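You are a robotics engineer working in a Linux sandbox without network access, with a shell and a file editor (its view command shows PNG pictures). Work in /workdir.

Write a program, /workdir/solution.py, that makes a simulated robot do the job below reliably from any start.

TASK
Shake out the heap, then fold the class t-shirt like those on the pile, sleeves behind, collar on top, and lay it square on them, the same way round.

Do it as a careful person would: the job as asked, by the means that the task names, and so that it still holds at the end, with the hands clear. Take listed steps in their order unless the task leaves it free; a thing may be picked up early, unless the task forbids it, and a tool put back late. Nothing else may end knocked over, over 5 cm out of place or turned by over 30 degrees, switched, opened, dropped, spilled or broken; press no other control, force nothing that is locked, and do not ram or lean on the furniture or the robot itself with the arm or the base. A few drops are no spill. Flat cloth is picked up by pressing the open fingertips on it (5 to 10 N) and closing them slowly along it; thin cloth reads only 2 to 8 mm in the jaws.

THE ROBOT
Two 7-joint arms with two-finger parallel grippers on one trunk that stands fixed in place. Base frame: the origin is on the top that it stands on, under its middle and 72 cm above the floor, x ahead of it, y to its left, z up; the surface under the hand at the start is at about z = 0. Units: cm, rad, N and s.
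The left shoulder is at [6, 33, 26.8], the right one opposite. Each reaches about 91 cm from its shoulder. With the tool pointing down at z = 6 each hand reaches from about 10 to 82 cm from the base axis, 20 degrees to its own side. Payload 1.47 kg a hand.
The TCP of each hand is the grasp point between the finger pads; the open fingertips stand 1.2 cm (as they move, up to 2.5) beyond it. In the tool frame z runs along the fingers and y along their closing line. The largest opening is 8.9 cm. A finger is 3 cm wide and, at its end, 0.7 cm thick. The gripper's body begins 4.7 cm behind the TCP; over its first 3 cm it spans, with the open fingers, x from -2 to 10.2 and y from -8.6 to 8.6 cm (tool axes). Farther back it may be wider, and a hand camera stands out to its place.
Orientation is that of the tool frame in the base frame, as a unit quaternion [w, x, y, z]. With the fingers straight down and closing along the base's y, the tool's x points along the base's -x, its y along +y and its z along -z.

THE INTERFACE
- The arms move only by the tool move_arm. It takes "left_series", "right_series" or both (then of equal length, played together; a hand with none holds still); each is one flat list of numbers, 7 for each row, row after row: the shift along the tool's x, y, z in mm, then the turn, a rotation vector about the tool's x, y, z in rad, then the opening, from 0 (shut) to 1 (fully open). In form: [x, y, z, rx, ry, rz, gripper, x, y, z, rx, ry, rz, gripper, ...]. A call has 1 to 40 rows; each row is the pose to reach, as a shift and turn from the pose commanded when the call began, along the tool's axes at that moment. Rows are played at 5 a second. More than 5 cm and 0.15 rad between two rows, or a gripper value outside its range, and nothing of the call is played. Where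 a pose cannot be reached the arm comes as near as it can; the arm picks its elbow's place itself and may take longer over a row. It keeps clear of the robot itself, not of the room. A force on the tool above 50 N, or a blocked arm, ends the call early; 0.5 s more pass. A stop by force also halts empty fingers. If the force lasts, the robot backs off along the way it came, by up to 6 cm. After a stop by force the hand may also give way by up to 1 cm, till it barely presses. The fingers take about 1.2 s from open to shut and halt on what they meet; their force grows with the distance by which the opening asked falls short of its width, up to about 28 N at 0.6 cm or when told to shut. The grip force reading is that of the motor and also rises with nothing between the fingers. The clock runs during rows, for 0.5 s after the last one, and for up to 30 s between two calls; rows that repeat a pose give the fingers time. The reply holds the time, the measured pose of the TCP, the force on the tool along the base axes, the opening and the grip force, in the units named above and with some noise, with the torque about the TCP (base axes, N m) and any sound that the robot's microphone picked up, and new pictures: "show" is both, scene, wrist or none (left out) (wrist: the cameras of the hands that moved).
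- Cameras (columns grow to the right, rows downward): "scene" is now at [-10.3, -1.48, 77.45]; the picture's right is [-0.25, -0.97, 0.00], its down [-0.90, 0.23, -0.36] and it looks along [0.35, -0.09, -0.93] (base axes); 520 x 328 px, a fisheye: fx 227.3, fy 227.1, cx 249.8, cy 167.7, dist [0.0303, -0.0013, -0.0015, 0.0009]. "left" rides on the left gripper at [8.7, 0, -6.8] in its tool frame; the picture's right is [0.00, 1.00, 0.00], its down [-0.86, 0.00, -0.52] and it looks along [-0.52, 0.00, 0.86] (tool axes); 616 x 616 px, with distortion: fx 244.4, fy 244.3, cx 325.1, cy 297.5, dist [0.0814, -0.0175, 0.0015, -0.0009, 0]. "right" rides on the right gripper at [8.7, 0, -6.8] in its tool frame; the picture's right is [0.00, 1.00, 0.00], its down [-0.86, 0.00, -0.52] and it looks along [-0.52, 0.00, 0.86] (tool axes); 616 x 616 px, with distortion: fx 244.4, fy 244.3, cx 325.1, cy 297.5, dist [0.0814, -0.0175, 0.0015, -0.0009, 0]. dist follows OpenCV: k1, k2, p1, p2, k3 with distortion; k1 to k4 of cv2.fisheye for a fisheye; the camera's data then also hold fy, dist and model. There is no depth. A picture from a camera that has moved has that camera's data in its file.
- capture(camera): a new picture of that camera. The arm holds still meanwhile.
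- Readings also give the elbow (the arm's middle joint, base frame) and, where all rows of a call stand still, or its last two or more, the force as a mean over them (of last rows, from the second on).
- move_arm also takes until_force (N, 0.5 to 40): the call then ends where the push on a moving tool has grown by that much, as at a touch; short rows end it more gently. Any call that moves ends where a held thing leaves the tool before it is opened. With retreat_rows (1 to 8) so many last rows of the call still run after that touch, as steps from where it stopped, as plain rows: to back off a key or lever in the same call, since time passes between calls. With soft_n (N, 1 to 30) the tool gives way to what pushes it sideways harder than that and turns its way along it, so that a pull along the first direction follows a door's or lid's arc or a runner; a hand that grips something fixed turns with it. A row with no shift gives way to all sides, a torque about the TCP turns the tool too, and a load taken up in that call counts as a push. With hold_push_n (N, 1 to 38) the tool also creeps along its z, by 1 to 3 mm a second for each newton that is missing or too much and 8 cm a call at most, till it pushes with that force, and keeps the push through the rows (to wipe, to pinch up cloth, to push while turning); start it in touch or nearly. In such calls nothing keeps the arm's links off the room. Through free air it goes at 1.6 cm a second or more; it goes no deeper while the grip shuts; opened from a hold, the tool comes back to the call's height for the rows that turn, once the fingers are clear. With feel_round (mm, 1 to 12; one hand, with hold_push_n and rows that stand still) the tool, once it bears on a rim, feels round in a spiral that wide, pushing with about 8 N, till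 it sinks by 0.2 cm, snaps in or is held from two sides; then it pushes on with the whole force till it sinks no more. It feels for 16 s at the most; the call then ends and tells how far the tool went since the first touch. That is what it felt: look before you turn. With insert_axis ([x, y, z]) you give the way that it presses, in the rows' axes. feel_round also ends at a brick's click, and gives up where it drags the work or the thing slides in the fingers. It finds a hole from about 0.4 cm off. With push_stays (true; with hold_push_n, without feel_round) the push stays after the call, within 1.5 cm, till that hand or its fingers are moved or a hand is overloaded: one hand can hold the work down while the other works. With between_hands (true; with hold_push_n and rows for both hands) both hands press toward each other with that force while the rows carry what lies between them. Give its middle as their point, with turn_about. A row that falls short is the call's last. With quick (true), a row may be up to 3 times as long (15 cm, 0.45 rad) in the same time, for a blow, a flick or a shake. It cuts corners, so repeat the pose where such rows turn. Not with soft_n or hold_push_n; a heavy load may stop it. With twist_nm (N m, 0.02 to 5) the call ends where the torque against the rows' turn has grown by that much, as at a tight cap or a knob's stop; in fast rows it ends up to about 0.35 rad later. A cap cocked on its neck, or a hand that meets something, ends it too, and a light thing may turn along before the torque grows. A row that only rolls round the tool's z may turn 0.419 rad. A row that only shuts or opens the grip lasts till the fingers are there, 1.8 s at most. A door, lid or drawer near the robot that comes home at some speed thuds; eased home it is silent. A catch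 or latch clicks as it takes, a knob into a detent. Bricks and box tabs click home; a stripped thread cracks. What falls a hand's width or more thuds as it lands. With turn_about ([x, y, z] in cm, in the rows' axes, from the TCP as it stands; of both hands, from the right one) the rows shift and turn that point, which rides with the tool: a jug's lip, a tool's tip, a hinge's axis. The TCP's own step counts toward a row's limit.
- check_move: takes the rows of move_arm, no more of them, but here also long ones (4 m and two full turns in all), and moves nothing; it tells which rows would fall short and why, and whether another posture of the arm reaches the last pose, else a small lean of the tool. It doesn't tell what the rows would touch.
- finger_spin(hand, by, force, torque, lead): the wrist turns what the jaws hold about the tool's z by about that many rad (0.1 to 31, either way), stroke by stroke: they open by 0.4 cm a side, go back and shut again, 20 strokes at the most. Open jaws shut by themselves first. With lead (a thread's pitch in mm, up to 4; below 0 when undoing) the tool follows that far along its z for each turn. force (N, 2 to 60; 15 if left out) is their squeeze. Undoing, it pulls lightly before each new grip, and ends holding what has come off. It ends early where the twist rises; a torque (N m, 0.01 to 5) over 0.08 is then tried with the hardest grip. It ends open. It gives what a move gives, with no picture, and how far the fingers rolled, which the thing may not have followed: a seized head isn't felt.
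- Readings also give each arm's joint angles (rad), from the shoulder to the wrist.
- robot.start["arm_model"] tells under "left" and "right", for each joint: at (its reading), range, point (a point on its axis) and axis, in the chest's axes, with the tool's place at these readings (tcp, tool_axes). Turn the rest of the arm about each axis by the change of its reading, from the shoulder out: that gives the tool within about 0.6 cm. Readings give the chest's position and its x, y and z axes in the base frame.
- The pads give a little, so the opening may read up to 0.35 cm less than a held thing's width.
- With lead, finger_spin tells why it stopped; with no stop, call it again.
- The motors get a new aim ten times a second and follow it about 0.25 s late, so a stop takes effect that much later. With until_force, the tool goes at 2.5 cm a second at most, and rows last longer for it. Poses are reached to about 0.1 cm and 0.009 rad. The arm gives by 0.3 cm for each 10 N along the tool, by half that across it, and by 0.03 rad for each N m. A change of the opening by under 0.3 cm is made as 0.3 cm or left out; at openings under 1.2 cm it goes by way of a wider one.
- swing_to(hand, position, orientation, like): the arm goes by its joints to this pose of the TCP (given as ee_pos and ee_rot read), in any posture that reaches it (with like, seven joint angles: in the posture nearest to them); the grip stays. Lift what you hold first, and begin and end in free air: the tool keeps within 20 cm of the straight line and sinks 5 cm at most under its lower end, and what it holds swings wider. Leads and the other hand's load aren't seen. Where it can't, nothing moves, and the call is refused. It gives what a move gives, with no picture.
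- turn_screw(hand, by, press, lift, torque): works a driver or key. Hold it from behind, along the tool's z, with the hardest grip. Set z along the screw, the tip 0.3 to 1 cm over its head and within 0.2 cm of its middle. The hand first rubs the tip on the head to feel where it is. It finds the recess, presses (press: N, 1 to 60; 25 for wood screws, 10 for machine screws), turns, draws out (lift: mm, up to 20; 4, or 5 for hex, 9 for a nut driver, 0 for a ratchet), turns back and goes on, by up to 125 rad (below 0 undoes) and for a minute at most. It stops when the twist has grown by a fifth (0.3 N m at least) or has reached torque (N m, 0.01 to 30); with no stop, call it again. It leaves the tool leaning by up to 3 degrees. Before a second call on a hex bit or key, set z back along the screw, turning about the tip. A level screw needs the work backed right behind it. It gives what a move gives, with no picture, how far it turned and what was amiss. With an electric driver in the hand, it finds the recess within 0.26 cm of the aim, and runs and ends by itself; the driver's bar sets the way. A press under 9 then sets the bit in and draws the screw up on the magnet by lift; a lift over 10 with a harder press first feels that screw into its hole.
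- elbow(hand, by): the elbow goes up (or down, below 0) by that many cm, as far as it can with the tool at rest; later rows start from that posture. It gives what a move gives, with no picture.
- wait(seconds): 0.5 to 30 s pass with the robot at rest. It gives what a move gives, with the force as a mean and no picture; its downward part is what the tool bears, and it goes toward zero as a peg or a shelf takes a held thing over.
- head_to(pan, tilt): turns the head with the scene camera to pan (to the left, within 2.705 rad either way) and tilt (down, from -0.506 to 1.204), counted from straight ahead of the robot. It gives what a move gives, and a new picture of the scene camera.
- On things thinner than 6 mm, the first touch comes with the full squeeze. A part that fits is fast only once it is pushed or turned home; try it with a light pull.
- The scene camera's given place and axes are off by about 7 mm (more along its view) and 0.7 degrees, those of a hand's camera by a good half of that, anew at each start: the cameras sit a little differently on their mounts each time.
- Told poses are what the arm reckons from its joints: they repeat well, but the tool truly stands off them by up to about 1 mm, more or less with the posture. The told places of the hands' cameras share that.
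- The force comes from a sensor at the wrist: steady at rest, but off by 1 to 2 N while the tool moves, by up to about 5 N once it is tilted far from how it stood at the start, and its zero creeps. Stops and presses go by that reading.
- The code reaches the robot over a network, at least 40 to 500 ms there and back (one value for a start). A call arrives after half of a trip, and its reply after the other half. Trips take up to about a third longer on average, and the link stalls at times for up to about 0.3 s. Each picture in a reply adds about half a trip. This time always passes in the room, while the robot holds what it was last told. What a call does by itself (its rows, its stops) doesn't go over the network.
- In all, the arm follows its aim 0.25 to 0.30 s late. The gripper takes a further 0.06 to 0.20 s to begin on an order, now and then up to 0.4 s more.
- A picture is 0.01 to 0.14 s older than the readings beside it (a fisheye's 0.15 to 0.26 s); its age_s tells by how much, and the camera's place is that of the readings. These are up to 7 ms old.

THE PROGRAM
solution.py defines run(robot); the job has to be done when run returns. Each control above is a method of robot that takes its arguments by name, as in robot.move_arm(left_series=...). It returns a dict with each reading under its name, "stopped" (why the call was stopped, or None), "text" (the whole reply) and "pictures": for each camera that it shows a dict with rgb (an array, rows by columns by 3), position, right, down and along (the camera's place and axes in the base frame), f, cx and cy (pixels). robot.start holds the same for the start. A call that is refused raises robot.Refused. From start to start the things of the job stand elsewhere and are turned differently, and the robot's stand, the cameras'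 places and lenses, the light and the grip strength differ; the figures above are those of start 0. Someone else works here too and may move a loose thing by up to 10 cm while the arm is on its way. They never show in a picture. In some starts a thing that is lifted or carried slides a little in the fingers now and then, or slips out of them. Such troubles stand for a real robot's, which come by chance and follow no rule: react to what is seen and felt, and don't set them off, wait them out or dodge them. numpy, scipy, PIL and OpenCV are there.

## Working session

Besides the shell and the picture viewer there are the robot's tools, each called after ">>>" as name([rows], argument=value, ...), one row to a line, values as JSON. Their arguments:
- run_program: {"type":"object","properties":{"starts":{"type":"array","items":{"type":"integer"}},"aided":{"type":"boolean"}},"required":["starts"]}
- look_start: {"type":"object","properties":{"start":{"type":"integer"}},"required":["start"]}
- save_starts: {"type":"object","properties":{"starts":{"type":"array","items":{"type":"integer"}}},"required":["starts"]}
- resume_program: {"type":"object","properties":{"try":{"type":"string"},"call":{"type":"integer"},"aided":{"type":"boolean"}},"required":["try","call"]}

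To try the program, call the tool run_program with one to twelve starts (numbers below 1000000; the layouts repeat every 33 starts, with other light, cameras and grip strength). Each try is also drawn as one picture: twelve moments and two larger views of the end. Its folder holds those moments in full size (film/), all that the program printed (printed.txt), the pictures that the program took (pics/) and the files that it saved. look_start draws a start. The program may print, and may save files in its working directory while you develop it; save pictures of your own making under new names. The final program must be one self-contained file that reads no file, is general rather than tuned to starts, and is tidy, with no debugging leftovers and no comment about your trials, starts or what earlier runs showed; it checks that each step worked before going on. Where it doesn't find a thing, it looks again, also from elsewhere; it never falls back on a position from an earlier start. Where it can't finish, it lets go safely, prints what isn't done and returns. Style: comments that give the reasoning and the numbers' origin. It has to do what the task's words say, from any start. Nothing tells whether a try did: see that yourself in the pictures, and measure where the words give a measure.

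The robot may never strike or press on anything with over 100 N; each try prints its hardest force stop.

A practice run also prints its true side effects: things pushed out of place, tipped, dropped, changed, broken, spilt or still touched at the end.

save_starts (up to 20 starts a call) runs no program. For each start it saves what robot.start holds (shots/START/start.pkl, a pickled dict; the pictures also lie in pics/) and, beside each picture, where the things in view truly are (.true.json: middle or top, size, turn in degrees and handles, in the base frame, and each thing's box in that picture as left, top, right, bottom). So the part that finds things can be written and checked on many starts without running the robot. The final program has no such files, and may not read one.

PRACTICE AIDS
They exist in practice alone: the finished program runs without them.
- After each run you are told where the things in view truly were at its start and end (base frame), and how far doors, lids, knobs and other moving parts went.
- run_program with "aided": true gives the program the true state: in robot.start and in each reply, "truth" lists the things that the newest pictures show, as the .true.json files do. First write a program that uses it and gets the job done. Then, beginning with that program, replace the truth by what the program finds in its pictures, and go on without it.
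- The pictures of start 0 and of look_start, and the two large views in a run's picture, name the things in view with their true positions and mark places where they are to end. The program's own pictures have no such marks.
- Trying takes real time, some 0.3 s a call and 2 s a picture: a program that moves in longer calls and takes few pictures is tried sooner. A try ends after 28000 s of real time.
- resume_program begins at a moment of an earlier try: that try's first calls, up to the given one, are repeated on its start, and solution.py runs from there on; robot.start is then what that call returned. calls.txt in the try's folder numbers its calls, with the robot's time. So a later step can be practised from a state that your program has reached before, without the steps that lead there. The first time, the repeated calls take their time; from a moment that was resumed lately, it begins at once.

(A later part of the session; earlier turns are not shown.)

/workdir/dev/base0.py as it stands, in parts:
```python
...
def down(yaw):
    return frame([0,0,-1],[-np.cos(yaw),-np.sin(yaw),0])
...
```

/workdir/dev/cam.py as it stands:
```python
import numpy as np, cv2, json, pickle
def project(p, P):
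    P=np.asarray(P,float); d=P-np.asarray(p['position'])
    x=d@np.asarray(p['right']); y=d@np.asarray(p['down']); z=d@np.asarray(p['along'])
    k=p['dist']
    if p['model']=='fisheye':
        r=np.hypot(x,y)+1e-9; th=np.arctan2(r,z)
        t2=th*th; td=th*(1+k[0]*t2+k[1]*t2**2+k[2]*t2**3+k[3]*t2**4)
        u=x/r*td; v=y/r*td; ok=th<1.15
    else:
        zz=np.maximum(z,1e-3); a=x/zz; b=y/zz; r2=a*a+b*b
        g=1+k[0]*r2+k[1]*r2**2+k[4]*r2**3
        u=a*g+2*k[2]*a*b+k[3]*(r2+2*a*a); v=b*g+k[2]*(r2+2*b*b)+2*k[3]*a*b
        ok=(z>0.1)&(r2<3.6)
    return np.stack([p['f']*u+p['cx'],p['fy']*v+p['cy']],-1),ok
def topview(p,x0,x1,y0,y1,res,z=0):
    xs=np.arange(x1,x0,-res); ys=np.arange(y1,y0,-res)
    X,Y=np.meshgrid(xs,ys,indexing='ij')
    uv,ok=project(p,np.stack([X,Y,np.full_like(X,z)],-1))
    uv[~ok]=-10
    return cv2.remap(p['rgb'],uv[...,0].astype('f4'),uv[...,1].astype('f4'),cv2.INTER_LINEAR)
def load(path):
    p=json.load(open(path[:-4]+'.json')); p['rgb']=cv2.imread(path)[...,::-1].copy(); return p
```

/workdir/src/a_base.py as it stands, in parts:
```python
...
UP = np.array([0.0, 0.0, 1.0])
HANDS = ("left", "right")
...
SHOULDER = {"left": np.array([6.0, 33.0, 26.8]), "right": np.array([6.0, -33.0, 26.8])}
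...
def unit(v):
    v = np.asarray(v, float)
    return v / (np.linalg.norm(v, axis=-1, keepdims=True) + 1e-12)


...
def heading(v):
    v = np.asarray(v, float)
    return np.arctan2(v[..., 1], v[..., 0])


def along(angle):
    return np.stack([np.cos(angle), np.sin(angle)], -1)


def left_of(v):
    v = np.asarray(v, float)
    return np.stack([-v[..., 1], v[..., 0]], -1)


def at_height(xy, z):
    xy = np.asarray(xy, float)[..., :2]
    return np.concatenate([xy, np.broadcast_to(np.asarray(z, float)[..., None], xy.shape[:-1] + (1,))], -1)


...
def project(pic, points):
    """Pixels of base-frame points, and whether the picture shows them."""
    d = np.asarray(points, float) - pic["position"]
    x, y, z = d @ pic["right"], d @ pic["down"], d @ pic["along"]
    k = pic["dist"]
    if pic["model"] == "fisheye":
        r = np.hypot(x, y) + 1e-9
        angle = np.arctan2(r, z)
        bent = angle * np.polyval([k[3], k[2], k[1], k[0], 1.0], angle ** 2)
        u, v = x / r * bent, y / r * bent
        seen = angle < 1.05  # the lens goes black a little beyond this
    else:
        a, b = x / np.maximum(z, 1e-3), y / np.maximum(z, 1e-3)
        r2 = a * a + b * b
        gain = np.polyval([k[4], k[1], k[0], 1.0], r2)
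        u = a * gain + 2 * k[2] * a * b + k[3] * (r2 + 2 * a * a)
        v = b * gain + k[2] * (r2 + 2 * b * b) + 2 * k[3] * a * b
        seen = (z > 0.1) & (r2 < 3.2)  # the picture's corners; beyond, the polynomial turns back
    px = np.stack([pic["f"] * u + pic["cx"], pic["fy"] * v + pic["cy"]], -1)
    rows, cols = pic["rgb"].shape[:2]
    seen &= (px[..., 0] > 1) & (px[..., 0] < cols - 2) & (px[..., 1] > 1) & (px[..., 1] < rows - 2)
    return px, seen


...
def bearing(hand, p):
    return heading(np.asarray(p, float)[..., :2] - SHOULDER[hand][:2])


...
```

View /workdir/runs/008_start11/film.png

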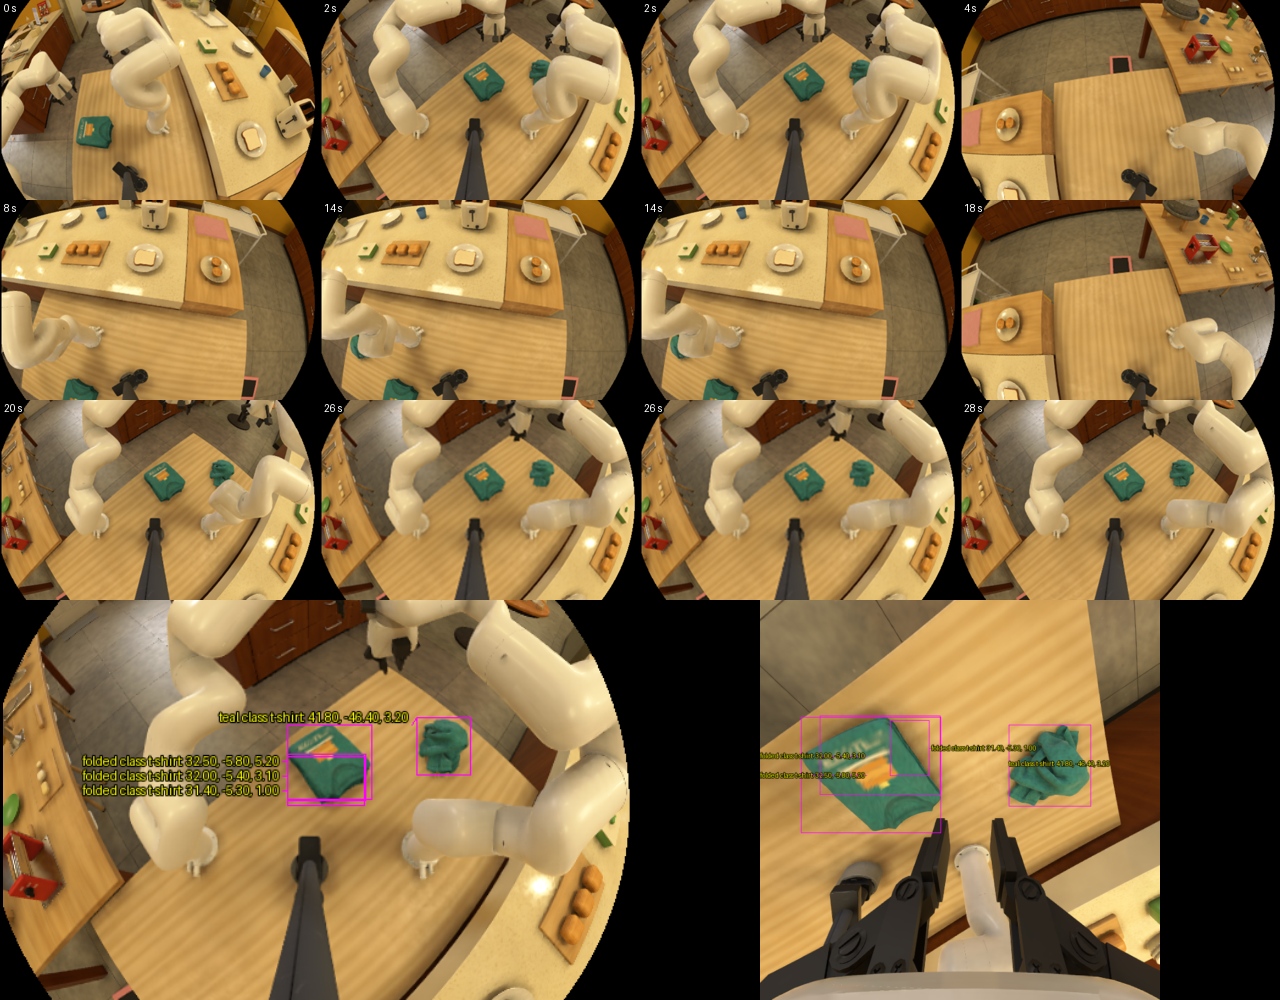

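```bash
cd /workdir && cat > src/b_sight.py <<'EOF'


# ---------------------------------------------------------------- seeing from above

class Grid:
    """Square cells on the table's plane; arrays over it are indexed [x, y]."""

    def __init__(self, middle, half, cell):
        self.cell, self.corner = cell, np.asarray(middle, float)[:2] - half
        steps = np.arange(0, 2 * half, cell)
        self.xy = self.corner + np.stack(np.meshgrid(steps, steps, indexing="ij"), -1)

    def read(self, array, xy, outside=0.0):
        """The array's values at places, interpolated."""
        index = np.moveaxis((np.asarray(xy, float)[..., :2] - self.corner) / self.cell, -1, 0)
        flat = ndimage.map_coordinates(array.astype(np.float32), index.reshape(2, -1), order=1, cval=outside)
        return flat.reshape(index.shape[1:])


def log_colours(pic, points):
    """log(R/G), log(B/G) and log(G) where the points show; the ratios hardly change with the light."""
    px, seen = project(pic, points)
    px = np.where(seen[..., None], px, 0).astype(np.float32)
    smooth = cv2.GaussianBlur(pic["rgb"].astype(np.float32), (0, 0), 0.7)
    r, g, b = np.moveaxis(np.log(cv2.remap(smooth, px[..., 0], px[..., 1], cv2.INTER_LINEAR) + 3), -1, 0)
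    return np.stack([r - g, b - g, g], -1), seen


def behind(eye, points, balls):
    """Which points the balls (x, y, z, radius) hide from the eye."""
    rays = unit(points - eye).astype(np.float32)
    hidden = np.zeros(rays.shape[:-1], bool)
    for ball in balls:
        distance = np.linalg.norm(ball[:3] - eye)
        if distance > ball[3]:
            hidden |= rays @ ((ball[:3] - eye) / distance) > np.sqrt(1 - (ball[3] / distance) ** 2)
    return hidden
EOF
cat > dev/t2.py <<'EOF'
import sys,glob,json,re
sys.path.insert(0,'dev')
exec(open('src/a_base.py').read()+open('src/b_sight.py').read())
def load(path):
    p=json.load(open(path[:-4]+'.json')); p['rgb']=cv2.imread(path)[...,::-1].copy()
    for k in ('position','right','down','along'): p[k]=np.array(p[k])
    return p
g=Grid((0,0),100,1.0)
out=[]
for s in (0,11,28,1,10,20):
    pics=[load(f) for f in sorted(glob.glob(f'runs/008_start{s}/pics/*_scene.png'))][4:7]
    ims=[]
    for p in pics:
        px,seen=project(p,at_height(g.xy,0)); px[~seen]=-5
        ims.append(cv2.remap(p['rgb'],px[...,0].astype('f4'),px[...,1].astype('f4'),1)[::-1,::-1])
    C=[log_colours(p,at_height(g.xy,0)) for p in pics]
    ring=(np.abs(g.xy[...,0])<12)&(np.abs(np.abs(g.xy[...,1])-15)<6)
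    ev=np.zeros(g.xy.shape[:2]); 
    for c,seen in C:
        ref=np.median(c[ring&seen],0); d=c-ref
        ok=seen&(np.abs(d[...,0])<.07)&(np.abs(d[...,1])<.1)&(np.abs(d[...,2])<.45)
        ims.append(np.repeat((np.where(ok,255,np.where(seen,0,100)))[::-1,::-1,None],3,2).astype('u1'))
    out.append(np.hstack(ims))
cv2.imwrite('v/a.png',cv2.resize(np.vstack(out)[...,::-1],None,fx=1.25,fy=1.25))
EOF
python dev/t2.py
```

```text
(no output)
```

View /workdir/v/a.png

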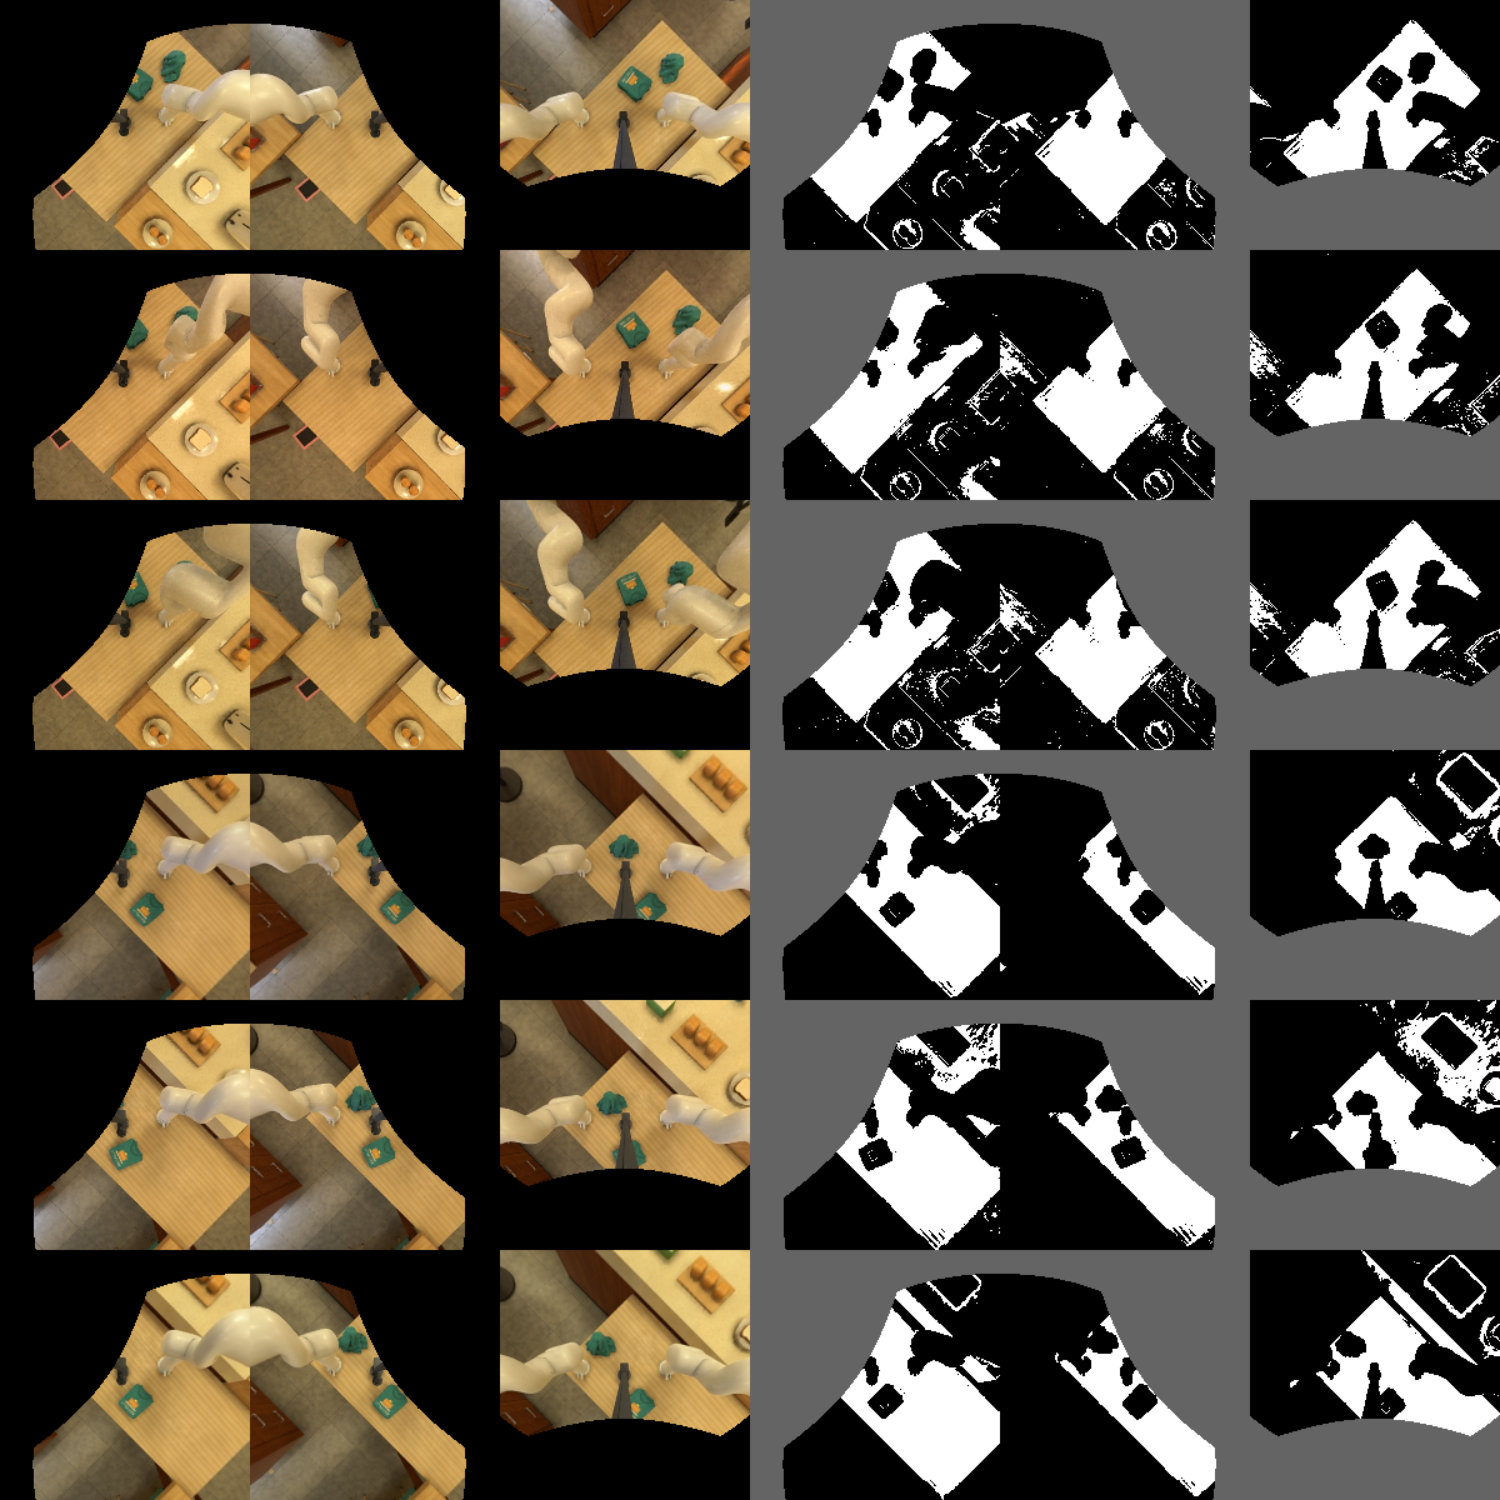

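```bash
cd /workdir && cat > src/c_room.py <<'EOF'


# ---------------------------------------------------------------- the robot's bulk

# From the arm model: shoulder to elbow, elbow to wrist, and the wrist's place from the TCP.
UPPER_ARM, FOREARM, WRIST_ABOVE, WRIST_INWARD = 29.8, 35.1, 24.7, 7.6
# Balls (ahead on the camera's side, sideways, up, radius) that cover fingers, body, camera and flange.
HAND_BALLS = np.array([[0, 0, 1, 2.6], [0, 4.6, 7.5, 3.4], [0, -4.6, 7.5, 3.4], [7.5, 0, 7.5, 3.6],
                       [0, 3, 13, 4.2], [0, -3, 13, 4.2], [5, 0, 12, 3.4], [0, 0, 19, 5.0], [0, 0, 25, 5.2]])
# The head's mast leans back from its foot, which is a low bar along x.
MAST_BALLS = np.array([[7 - 0.295 * (z - 2), 0, z, 3.0] for z in range(2, 84, 5)]
                      + [[x, 0, 0, 4.0] for x in (-6, -2, 2, 6)])


def arm_balls(hand, p, turn):
    """Balls over an arm with its elbow up and its fingers down at p; p and turn may be arrays."""
    p, shoulder = np.asarray(p, float), SHOULDER[hand]
    turn = np.broadcast_to(turn, p.shape[:-1])
    ahead = at_height(along(turn), 0)[..., None, :]
    aside = at_height(left_of(along(turn)), 0)[..., None, :]
    on_hand = p[..., None, :] + ahead * HAND_BALLS[:, :1] + aside * HAND_BALLS[:, 1:2] + UP * HAND_BALLS[:, 2:3]
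    outward = at_height(along(bearing(hand, p)), 0)
    wrist = p + UP * WRIST_ABOVE - outward * WRIST_INWARD
    run, rise = np.sum((wrist - shoulder) * outward, -1), wrist[..., 2] - shoulder[2]
    span = np.hypot(run, rise)
    bend = np.arccos(np.clip((UPPER_ARM ** 2 + span ** 2 - FOREARM ** 2) / (2 * UPPER_ARM * span + 1e-9), -1, 1))
    slope = (np.arctan2(rise, run) + bend)[..., None]
    elbow = shoulder + UPPER_ARM * (outward * np.cos(slope) + UP * np.sin(slope))
    links = [wrist + (elbow - wrist) * t for t in (0, 0.25, 0.5, 0.75, 1)]
    links += [elbow + (shoulder - elbow) * t for t in (0.33, 0.67, 1)]
    links += [np.broadcast_to(at_height(shoulder, z), p.shape) for z in (17, 9, 2)]
    radii = np.concatenate([HAND_BALLS[:, 3], [5.5, 5.5, 6, 6, 7, 7, 8, 8, 6.5, 6.5, 6.5]])
    middles = np.concatenate([on_hand, np.stack(links, -2)], -2)
    return np.concatenate([middles, np.broadcast_to(radii[:, None], middles.shape[:-1] + (1,))], -1)


def gap(balls, others):
    """The least distance between two sets of balls."""
    a, b = balls[..., :, None, :].astype(np.float32), others[..., None, :, :].astype(np.float32)
    return (np.linalg.norm(a[..., :3] - b[..., :3], axis=-1) - a[..., 3] - b[..., 3]).min((-1, -2))


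def reach_left(hand, p):
    """How far p lies inside the space that the hand reaches with its fingers down."""
    p = np.asarray(p, float)
    radius = np.linalg.norm(p[..., :2] - SHOULDER[hand][:2], axis=-1)
    span = np.hypot(radius - WRIST_INWARD, p[..., 2] + WRIST_ABOVE - SHOULDER[hand][2])
    # The wrist keeps 2.5 cm short of a stretched arm; near its own base the elbow folds no further,
    # and the first joint ends at 3.05 rad.
    return np.minimum.reduce([UPPER_ARM + FOREARM - 2.5 - span, radius - np.interp(p[..., 2], [2, 15], [18, 15]),
                              (2.95 - np.abs(bearing(hand, p))) * radius])


# ---------------------------------------------------------------- the table

def is_cloth(colours):
    """The shirts are teal, with far less red than green; wood, robot and print have more."""
    return colours[..., 0] < -0.25


class Table:
    """The table's top as a rectangle, and which of its sides have something higher beside them."""

    OVERHANG = 3.0  # a counter's slab may stand out over the table by about 2 cm

    def __init__(self, views):
        """views: (picture of the head camera, balls of the robot as it stood)."""
        grid = Grid((0, 0), 110, 1.0)
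        points = at_height(grid.xy, 0)
        # The robot stands on the table, so the strips beside its mast show the table's colour.
        sample = (np.abs(grid.xy[..., 0]) < 12) & (np.abs(np.abs(grid.xy[..., 1]) - 15) < 6)
        wood, known, bright = (np.zeros(sample.shape, bool) for _ in range(3))
        for pic, balls in views:
            colours, seen = log_colours(pic, points)
            seen &= ~behind(pic["position"], points, balls) & ~is_cloth(colours)
            if np.count_nonzero(sample & seen) < 30:
                continue
            off = colours - np.median(colours[sample & seen], 0)
            wood |= seen & np.all(np.abs(off) < [0.07, 0.1, 0.45], -1)
            bright |= seen & (off[..., 2] > -0.2)
            known |= seen
        labels, _ = ndimage.label(ndimage.binary_opening(wood, np.ones((3, 3))))
        wood = np.isin(labels, labels[sample]) & (labels > 0)
        places, votes = grid.xy[known], np.where(wood[known], 1.0, -1.0)
        angle = max(np.arange(0, np.pi / 2, 0.05), key=lambda a: self.fit(places[::5], votes[::5], a)[0])
        angle = max(angle + np.arange(-0.04, 0.045, 0.008), key=lambda a: self.fit(places, votes, a)[0])
        self.normals = along(angle + np.arange(4) * np.pi / 2)
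        self.limits = self.fit(places, votes, angle)[1]
        # Floor and cupboard fronts are dark. Another top is bright, and seen from the head it
        # appears some 15 cm farther out than it stands.
        beyond = places @ self.normals.T - self.limits
        self.walls, self.raised = [], []
        for side in range(4):
            band = (beyond[:, side] > 12) & (beyond[:, side] < 30) & (np.delete(beyond, side, 1).max(1) < 0)
            self.raised.append(bright[known][band].mean() if band.any() else 0.0)
            if self.raised[-1] > 0.55:
                self.walls.append(side)

    @staticmethod
    def fit(places, votes, angle):
        """The sides, one after the other, go where they take in most table and least else."""
        out = places @ along(angle + np.arange(4) * np.pi / 2).T
        limits = np.full(4, 20.0)
        for side in list(range(4)) * 2:
            inside = np.all(np.delete(out - limits, side, 1) < 0, 1)
            sums = np.cumsum(np.histogram(out[inside, side], np.arange(0, 150, 0.5), weights=votes[inside])[0])
            limits[side] = 0.5 * (np.argmax(sums) + 1)
        return votes[np.all(out < limits, 1)].sum(), limits

    def inside(self, xy):
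        """Distance to the nearest edge, below zero off the table."""
        return (self.limits - np.asarray(xy)[..., :2] @ self.normals.T).min(-1)

    def from_walls(self, xy):
        distances = self.limits - self.OVERHANG - np.asarray(xy)[..., :2] @ self.normals.T
        return distances[..., self.walls].min(-1, initial=99.0)
EOF
cat > dev/t3.py <<'EOF'
import sys,glob,json,re,time
exec(''.join(open(f).read() for f in sorted(glob.glob('src/[abc]_*.py'))))
def load(path):
    p=json.load(open(path[:-4]+'.json')); p['rgb']=cv2.imread(path)[...,::-1].copy()
    for k in ('position','right','down','along'): p[k]=np.array(p[k])
    return p
import pickle
out=[]; tabs={}
g=Grid((0,0),110,.7)
for s in [0, 2, 7, 11, 14, 28, 1, 10, 6, 17, 20, 25]:
    fs=sorted(glob.glob(f'runs/008_start{s}/pics/*_scene.png'))[4:7]
    l=open(f'runs/008_start{s}/log.txt').read().split('\n')[6].split()
    P={'left':np.array(eval(l[l.index('L')+1])),'right':np.array(eval(l[l.index('R')+1]))}
    balls=np.concatenate([arm_balls(h,P[h],0)+[0,0,0,1.5] for h in HANDS]+[MAST_BALLS+[0,0,0,1]])
    views=[(load(f),balls) for f in fs]
    t=time.time(); T=Table(views); print(s,np.round(np.degrees(heading(T.normals[0])),1),T.limits,T.walls,np.round(T.raised,2),round(time.time()-t,2))
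    tabs[s]=vars(T)
    im=np.zeros(g.xy.shape[:2]+(3,),'u1')
    for p,_ in views:
        px,seen=project(p,at_height(g.xy,0)); hid=behind(p['position'],at_height(g.xy,0),balls); px[~seen]=-5
        v=cv2.remap(p['rgb'],px[...,0].astype('f4'),px[...,1].astype('f4'),1); v[hid]=v[hid]*[.6,.6,1]; im[seen]=v[seen]
    im[np.abs(T.inside(g.xy))<.4]=(255,0,0)
    out.append(im[::-1,::-1,::-1])
pickle.dump(tabs,open('dev/tabs.pkl','wb'))
cv2.imwrite('v/a.jpg',cv2.resize(np.vstack([np.hstack(out[i:i+4]) for i in (0,4,8)]),None,fx=1.25,fy=1.25))
EOF
python dev/t3.py
```

```text
0 45.8 [36.  68.5 44.  81.5] [2] [0.32 0.01 0.94 0.08] 0.56
2 44.9 [35.  67.5 43.5 81. ] [2] [0.25 0.   0.93 0.18] 0.55
7 44.3 [35.5 67.5 50.  81.5] [2] [0.34 0.17 0.92 0.23] 0.55
11 44.9 [36. 68. 44. 82.] [2] [0.24 0.06 0.96 0.09] 0.52
14 44.9 [36.5 69.5 45.  84.5] [2] [0.39 0.   0.94 0.  ] 0.54
28 44.9 [35.5 67.5 44.  81. ] [2, 3] [0.27 0.14 0.92 0.59] 0.54
1 44.5 [ 37.   26.5 115.5  53.5] [3] [0.   0.07 0.   0.95] 0.43
10 45.4 [ 41.   37.  108.   42.5] [3] [0.   0.09 0.   0.95] 0.43
6 45.8 [ 37.5  32.  115.5  49.5] [3] [0.   0.15 0.   0.99] 0.44
17 44.8 [ 40.5  37.  108.   43. ] [3] [0.   0.13 0.   0.98] 0.49
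20 45.4 [ 41.   32.5 110.   48.5] [3] [0.01 0.08 0.   0.83] 0.54
25 45.4 [ 35.5  31.  114.   48.5] [3] [0.   0.1  0.   0.98] 0.48
```

View /workdir/v/a.jpg

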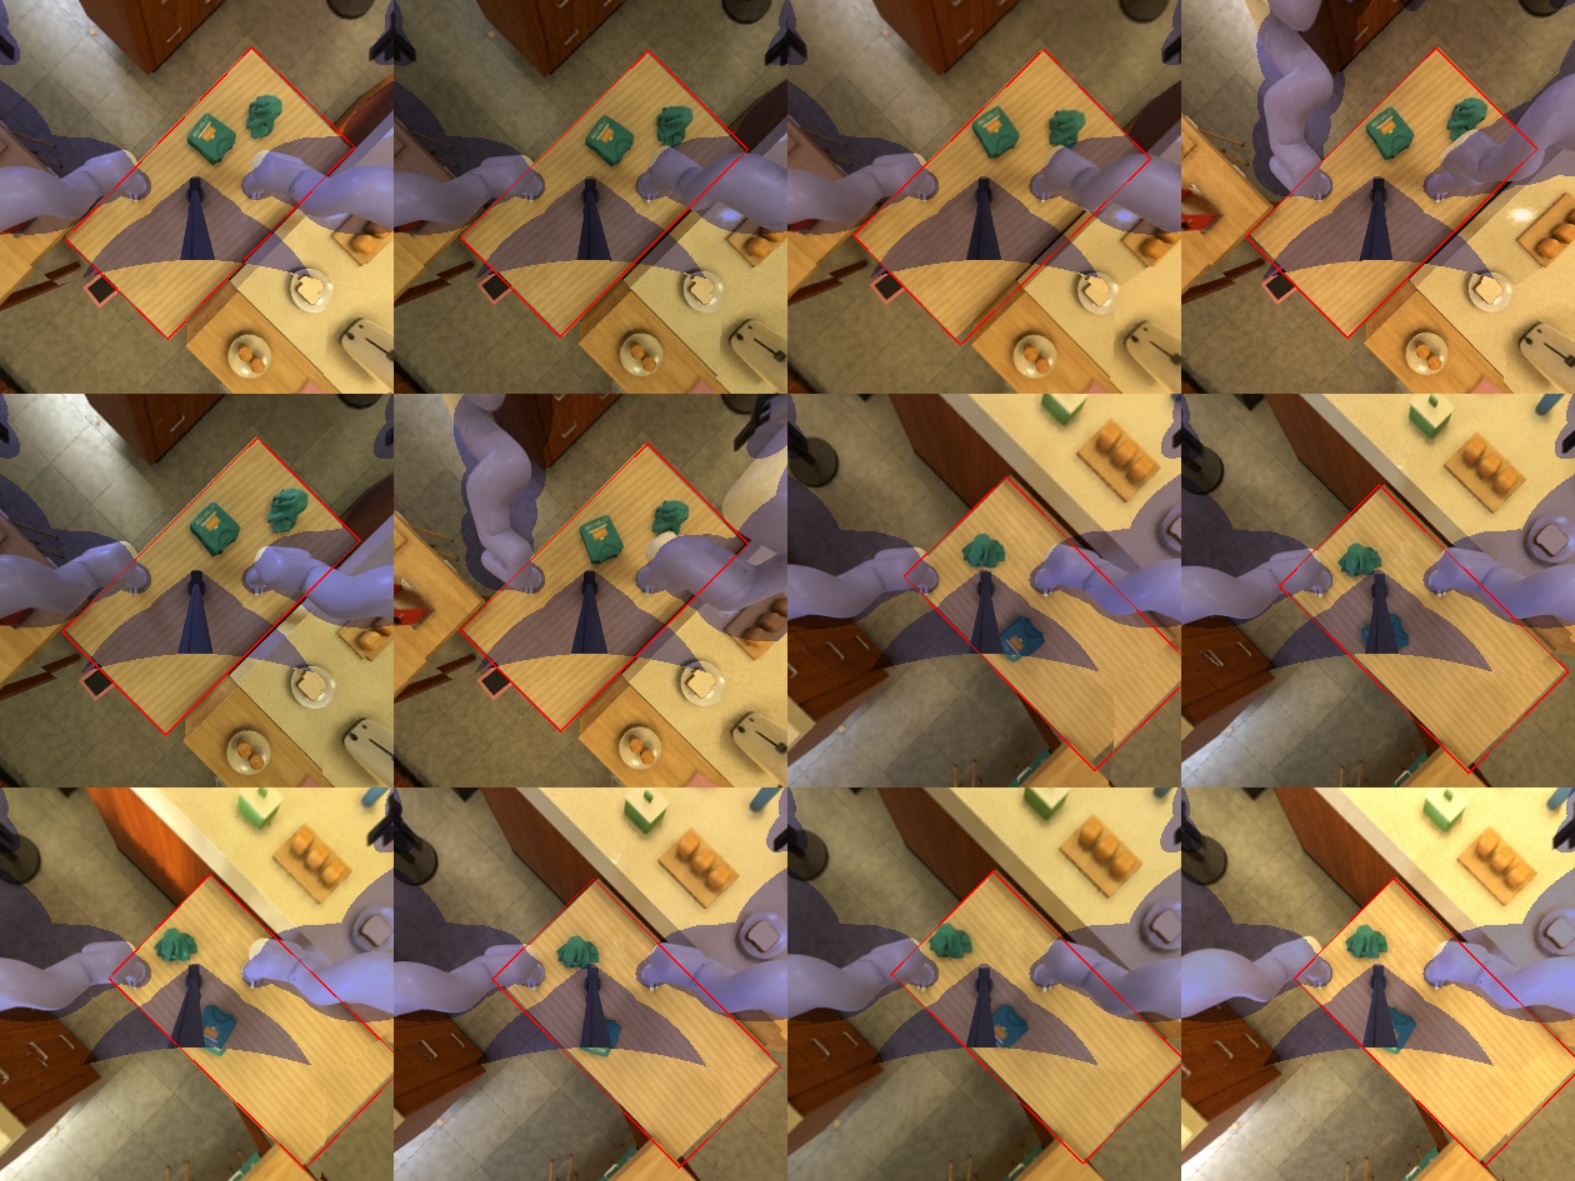

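```bash
cd /workdir && python - <<'EOF'
import re,glob,numpy as np
D=[]
for f in glob.glob('runs/00[567]_*/log.txt'):
    for l in open(f):
        m=re.search(r'own (\[\[.*\]\]) neck (\[.*?\])',l)
        if m:
            P=np.array(eval(m[1])+[eval(m[2])]); D.append(np.linalg.norm(P[:,None]-P[None],axis=-1))
D=np.array(D); print(len(D)); print(np.round(np.sort(D,0)[-1],1)); print(np.round(np.sort(D,0)[-4],1))
EOF
python - <<'EOF'
import sys,glob; sys.path.insert(0,'/workdir/dev')
from cam import *
ims=[]
for s,x0,y0 in ((12,0,-35),(5,0,-35)):
    p=load(sorted(glob.glob(f'/workdir/runs/007_start{s}/pics/*_right.png'))[-1])
    ims.append(topview(p,x0,x0+60,y0,y0+60,.08,.5))
im=np.hstack(ims)[...,::-1].copy()
for k in range(0,1500,125): im[:,k]=255
for k in range(0,750,125): im[k]=255
cv2.imwrite('/workdir/v/a.jpg',im)
EOF
```

```text
230
[[ 0.  30.4 47.9 40.8 45.3]
 [30.4  0.  33.6 50.  42.3]
 [47.9 33.6  0.  47.  26. ]
 [40.8 50.  47.   0.  31.8]
 [45.3 42.3 26.  31.8  0. ]]
[[ 0.  30.2 46.9 34.7 44.8]
 [30.2  0.  33.2 49.  41.6]
 [46.9 33.2  0.  46.4 25.8]
 [34.7 49.  46.4  0.  26.3]
 [44.8 41.6 25.8 26.3  0. ]]
```

View /workdir/v/a.jpg

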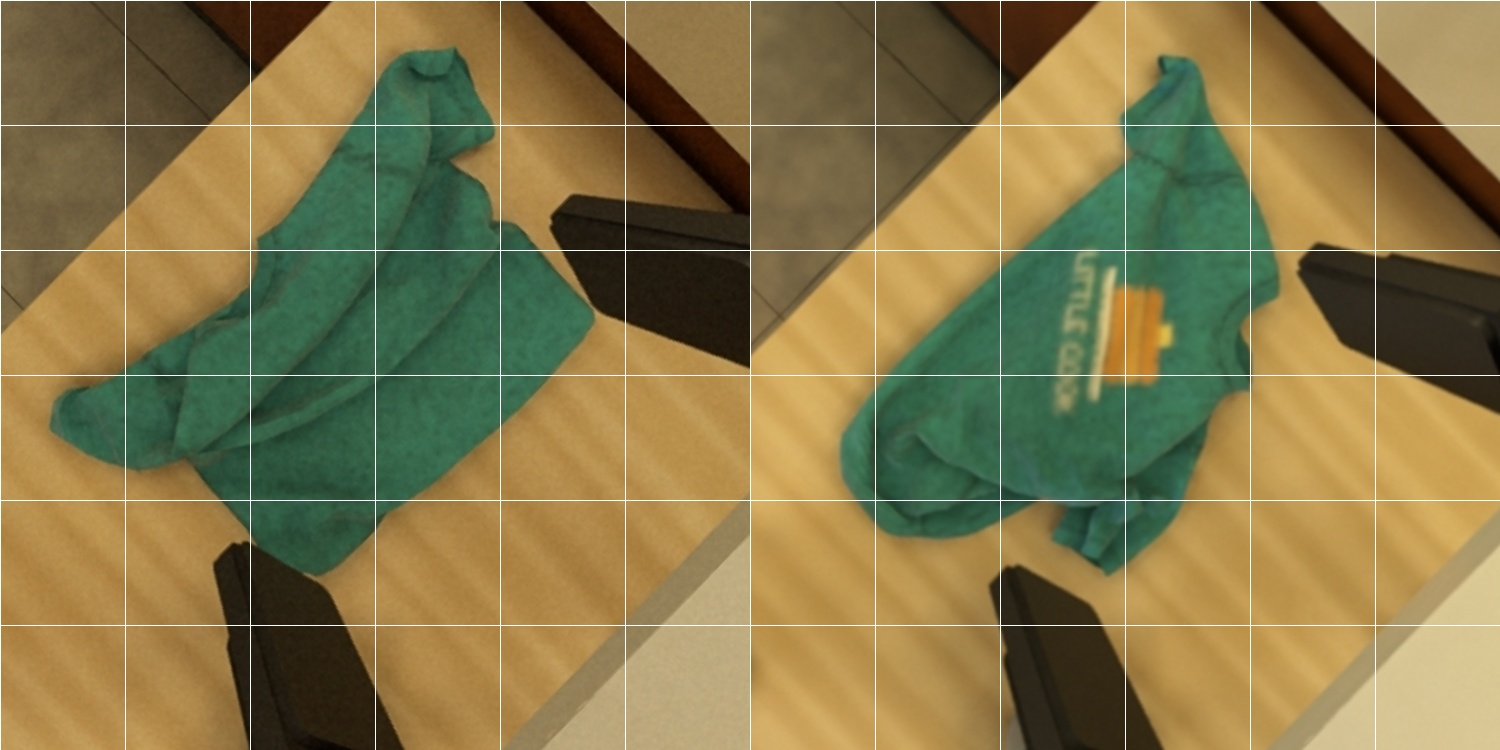

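```bash
cd /workdir && python - <<'EOF'
import re,glob,numpy as np,collections,json
DD=collections.defaultdict(list)
for f in glob.glob('runs/00[567]_*/log.txt'):
    for l in open(f):
        m=re.search(r'own (\[\[.*\]\]) neck (\[.*?\])',l)
        if m:
            P=np.array(eval(m[1])+[eval(m[2])]); DD[int(f.split('start')[1].split('/')[0])].append(np.linalg.norm(P[:,None]-P[None],axis=-1))
print('s n HH H0S3 H1S2 H0S2 H1S3 SS  NH0 NH1 NS2 NS3')
for s in sorted(DD):
    D=np.array(DD[s]).max(0); print(s,len(DD[s]),np.round([D[0,1],D[0,3],D[1,2],D[0,2],D[1,3],D[2,3],D[4,0],D[4,1],D[4,2],D[4,3]],1))
S=set()
for f in glob.glob('shots/*/pics/*.true.json'):
    for t in json.load(open(f))['things']:
        if 'fold' in t['name']: S.add(tuple(t['size']))
print(S)
EOF
```

```text
s n HH H0S3 H1S2 H0S2 H1S3 SS  NH0 NH1 NS2 NS3
3 22 [26.5 40.8 24.4 31.2 49.7 46.4 34.  35.6 25.7 25.6]
4 20 [30.1 27.4 26.7 44.8 42.9 41.6 45.3 41.7 21.9 31.8]
5 22 [24.7 33.5 33.1 45.6 50.  46.8 23.3 40.7 26.  24.3]
6 20 [29.  30.6 33.6 47.7 46.4 44.8 42.8 42.3 24.5 26.1]
8 20 [30.4 36.7 30.7 46.2 48.7 44.7 30.7 29.6 25.1 23.5]
9 22 [26.2 34.7 33.5 17.7 49.2 46.7 19.3 41.4 25.8 24.2]
10 20 [30.2 32.9 32.4 46.9 47.8 45.6 31.1 28.5 24.2 23.6]
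12 20 [29.5 33.8 33.6 47.9 48.6 45.8 37.4 38.4 26.  23.8]
13 22 [23.5 32.7 32.7 42.  49.  47.  35.8 34.1 24.4 24.7]
15 11 [12.6 27.2 32.6 26.5 36.5 20.4 21.8 27.1  8.4 17.1]
16 11 [14.8 18.7 33.2 44.2 19.  33.1 37.8 26.4 11.7 26.4]
18 20 [28.5 32.2 28.9 44.1 47.1 44.7 29.7 29.9 25.5 23.7]
{(18.9, 22.9, 2.1)}
```

```bash
cd /workdir && python - <<'EOF'
s=open('src/c_room.py').read()
a=s.index('        wood, known, bright = (np.zeros'); b=s.index('        # Floor and cupboard')
s=s[:a]+'''        wood, shown, bright = (np.zeros(sample.shape) for _ in range(3))
        for pic, balls in views:
            colours, seen = log_colours(pic, points)
            seen &= ~behind(pic["position"], points, balls) & ~is_cloth(colours)
            if np.count_nonzero(sample & seen) < 30:
                continue
            off = colours - np.median(colours[sample & seen], 0)
            wood += seen & np.all(np.abs(off) < [0.07, 0.1, 0.45], -1)
            bright += seen & (off[..., 2] > -0.2)
            shown += seen
        known = shown > 0
        labels, _ = ndimage.label(ndimage.binary_opening(wood > 0.5 * shown, np.ones((3, 3))))
        places, is_top = grid.xy[known], (np.isin(labels, labels[sample]) & (labels > 0))[known]
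        angle = max(np.arange(0, np.pi / 2, 0.05), key=lambda a: self.fit(places[::5], is_top[::5], a)[0])
        angle = max(angle + np.arange(-0.04, 0.045, 0.008), key=lambda a: self.fit(places, is_top, a)[0])
        self.normals = along(angle + np.arange(4) * np.pi / 2)
        self.limits = self.fit(places, is_top, angle)[1]
'''+s[b:]
s=s.replace("bright[known][band].mean()","np.mean(bright[known][band] > 0)").replace("> 0.55:","> 0.65:")
a=s.index('    @staticmethod'); b=s.index('    def inside')
s=s[:a]+'''    @staticmethod
    def fit(places, is_top, angle):
        """Each side goes out to the first strip that is mostly not table: a dark gap parts the
        table from furniture of a like colour."""
        out = places @ along(angle + np.arange(4) * np.pi / 2).T
        limits, strips = np.full(4, 20.0), np.arange(15.0, 150.0, 1.0)
        for side in list(range(4)) * 2:
            inside = np.all(np.delete(out - limits, side, 1) < 0, 1)
            count = np.histogram(out[inside, side], strips)[0]
            share = (np.histogram(out[inside & is_top, side], strips)[0] + 3) / (count + 3)
            ends = (share < 0.5) | (np.cumsum(count[::-1])[::-1] == 0)
            limits[side] = strips[np.argmax(ends)]
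        return np.where(is_top, 1, -1)[np.all(out < limits, 1)].sum(), limits

'''+s[b:]
open('src/c_room.py','w').write(s)
s=open('dev/t3.py').read()
s=s.replace("[MAST_BALLS+[0,0,0,1]]","[MAST_BALLS[MAST_BALLS[:,2]<58]]")
open('dev/t3.py','w').write(s)
EOF
python dev/t3.py
```

```text
0 45.8 [35. 67. 44. 80.] [2] [0.3  0.01 0.96 0.02] 0.39
2 44.0 [35. 66. 43. 78.] [2] [0.14 0.   0.94 0.05] 0.33
7 45.3 [35. 67. 43. 80.] [2] [0.34 0.16 0.98 0.13] 0.53
11 45.3 [35. 67. 43. 79.] [2] [0.24 0.06 0.98 0.06] 0.55
14 46.9 [35. 68. 44. 83.] [2] [0.39 0.   0.96 0.  ] 0.38
28 46.8 [34. 66. 43. 79.] [2] [0.28 0.15 0.96 0.55] 0.41
1 45.4 [ 36.  26. 116.  52.] [3] [0.   0.08 0.   0.95] 0.52
10 46.4 [ 39.  35. 108.  41.] [3] [0.   0.1  0.   0.95] 0.46
6 46.8 [ 36.  30. 116.  49.] [3] [0.   0.15 0.   0.99] 0.42
17 43.0 [40. 35. 20. 39.] [2, 3] [0.   0.06 0.98 1.  ] 0.44
20 45.4 [ 41.  30. 110.  48.] [3] [0.01 0.09 0.   0.8 ] 0.47
25 44.9 [ 36.  30. 114.  48.] [3] [0.   0.09 0.   0.97] 0.47
```

```bash
cd /workdir && python - <<'EOF'
s=open('src/c_room.py').read()
a=s.index('    @staticmethod'); b=s.index('    def inside')
s=s[:a]+'''    @staticmethod
    def fit(places, is_top, angle):
        """The sides, one after the other, go where they take in most table and least else.
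        What is not table counts threefold, so that a side ends at the narrow dark gap before
        furniture of a like colour."""
        out = places @ along(angle + np.arange(4) * np.pi / 2).T
        votes, limits = np.where(is_top, 1.0, -3.0), np.full(4, 28.0)
        for side in list(range(4)) * 2:
            inside = np.all(np.delete(out - limits, side, 1) < 0, 1)
            sums = np.cumsum(np.histogram(out[inside, side], np.arange(0, 150, 0.5), weights=votes[inside])[0])
            limits[side] = 0.5 * (np.argmax(sums) + 1)
        return votes[np.all(out < limits, 1)].sum(), limits

'''+s[b:]
open('src/c_room.py','w').write(s)
EOF
python dev/t3.py
```

```text
0 48.2 [33.5 66.  42.  79. ] [2] [0.33 0.01 0.97 0.02] 0.56
2 46.8 [34.  65.5 42.  33. ] [2, 3] [0.3  0.01 0.96 0.94] 0.53
7 45.8 [34.  66.5 43.  79.5] [2] [0.36 0.16 0.98 0.12] 0.56
11 44.5 [32.  66.5 42.5 49.5] [2, 3] [0.32 0.06 0.98 0.92] 0.57
14 46.3 [35.  67.5 43.5 66.5] [2] [0.46 0.   0.96 0.31] 0.55
28 48.2 [33.5 65.5 41.5 19. ] [2, 3] [0.65 0.15 0.95 0.98] 0.52
1 46.8 [ 34.5  25.  115.5  50. ] [3] [0.01 0.1  0.   0.95] 0.55
10 45.8 [ 39.  34. 107.  40.] [3] [0.   0.1  0.   0.92] 0.55
6 47.3 [ 29.5  30.  113.5  46. ] [3] [0.   0.16 0.   0.99] 0.55
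17 46.3 [ 38.5  34.  106.   39.5] [3] [0.   0.14 0.   0.95] 0.55
20 46.8 [ 22.5  30.5 109.5  46.5] [3] [0.38 0.11 0.   0.75] 0.53
25 46.3 [ 35.   29.  112.5  46. ] [3] [0.01 0.11 0.   0.97] 0.56
```

```bash
cd /workdir && python - <<'EOF'
s=open('src/c_room.py').read()
s=s.replace('''        """The sides, one after the other, go where they take in most table and least else.
        What is not table counts threefold, so that a side ends at the narrow dark gap before
        furniture of a like colour."""''','''        """The sides, one after the other, go where they take in most table and least else."""''').replace("1.0, -3.0), np.full(4, 28.0)","1.0, -1.0), np.full(4, 28.0)")
s=s.replace("wood > 0.5 * shown","wood > 0.4 * shown")
s=s.replace('''        # Floor and cupboard''','''        # Only a narrow dark gap parts the table from furniture of a like colour: a side ends there.
        beyond = places @ self.normals.T - self.limits
        for side in range(4):
            abreast = np.delete(beyond, side, 1).max(1) < -3
            for back in np.arange(-10, 0, 0.5):
                strip = abreast & (np.abs(beyond[:, side] - back) < 0.5)
                if np.count_nonzero(strip) > 15 and is_top[strip].mean() < 0.55:
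                    self.limits[side] += back
                    break
        # Floor and cupboard''')
open('src/c_room.py','w').write(s)
EOF
python dev/t3.py
```

```text
0 45.8 [36.5 68.5 44.  81.5] [2] [0.29 0.01 0.95 0.03] 0.5
2 45.4 [35.5 67.5 43.  80. ] [2] [0.14 0.   0.94 0.07] 0.49
7 44.8 [35.5 67.5 44.  82. ] [2] [0.32 0.16 0.97 0.15] 0.48
11 44.9 [36. 68. 44. 82.] [2] [0.24 0.06 0.96 0.06] 0.47
14 45.4 [36.5 69.  44.5 74.5] [2] [0.41 0.   0.95 0.  ] 0.48
28 44.9 [35.5 67.5 44.  81. ] [2] [0.26 0.14 0.93 0.57] 0.46
1 44.5 [ 37.   26.5 115.5  53.5] [3] [0.   0.07 0.   0.95] 0.48
10 44.9 [ 40.5  36.  108.   43. ] [3] [0.   0.08 0.   0.95] 0.48
6 45.8 [ 37.5  32.  115.5  49.5] [3] [0.   0.15 0.   0.99] 0.48
17 44.8 [ 39.5  36.  108.   43. ] [3] [0.   0.13 0.   0.98] 0.49
20 45.4 [ 41.   32.5 110.   48.5] [3] [0.01 0.08 0.   0.83] 0.48
25 45.4 [ 35.5  31.  114.   48.5] [3] [0.   0.1  0.   0.98] 0.49
```

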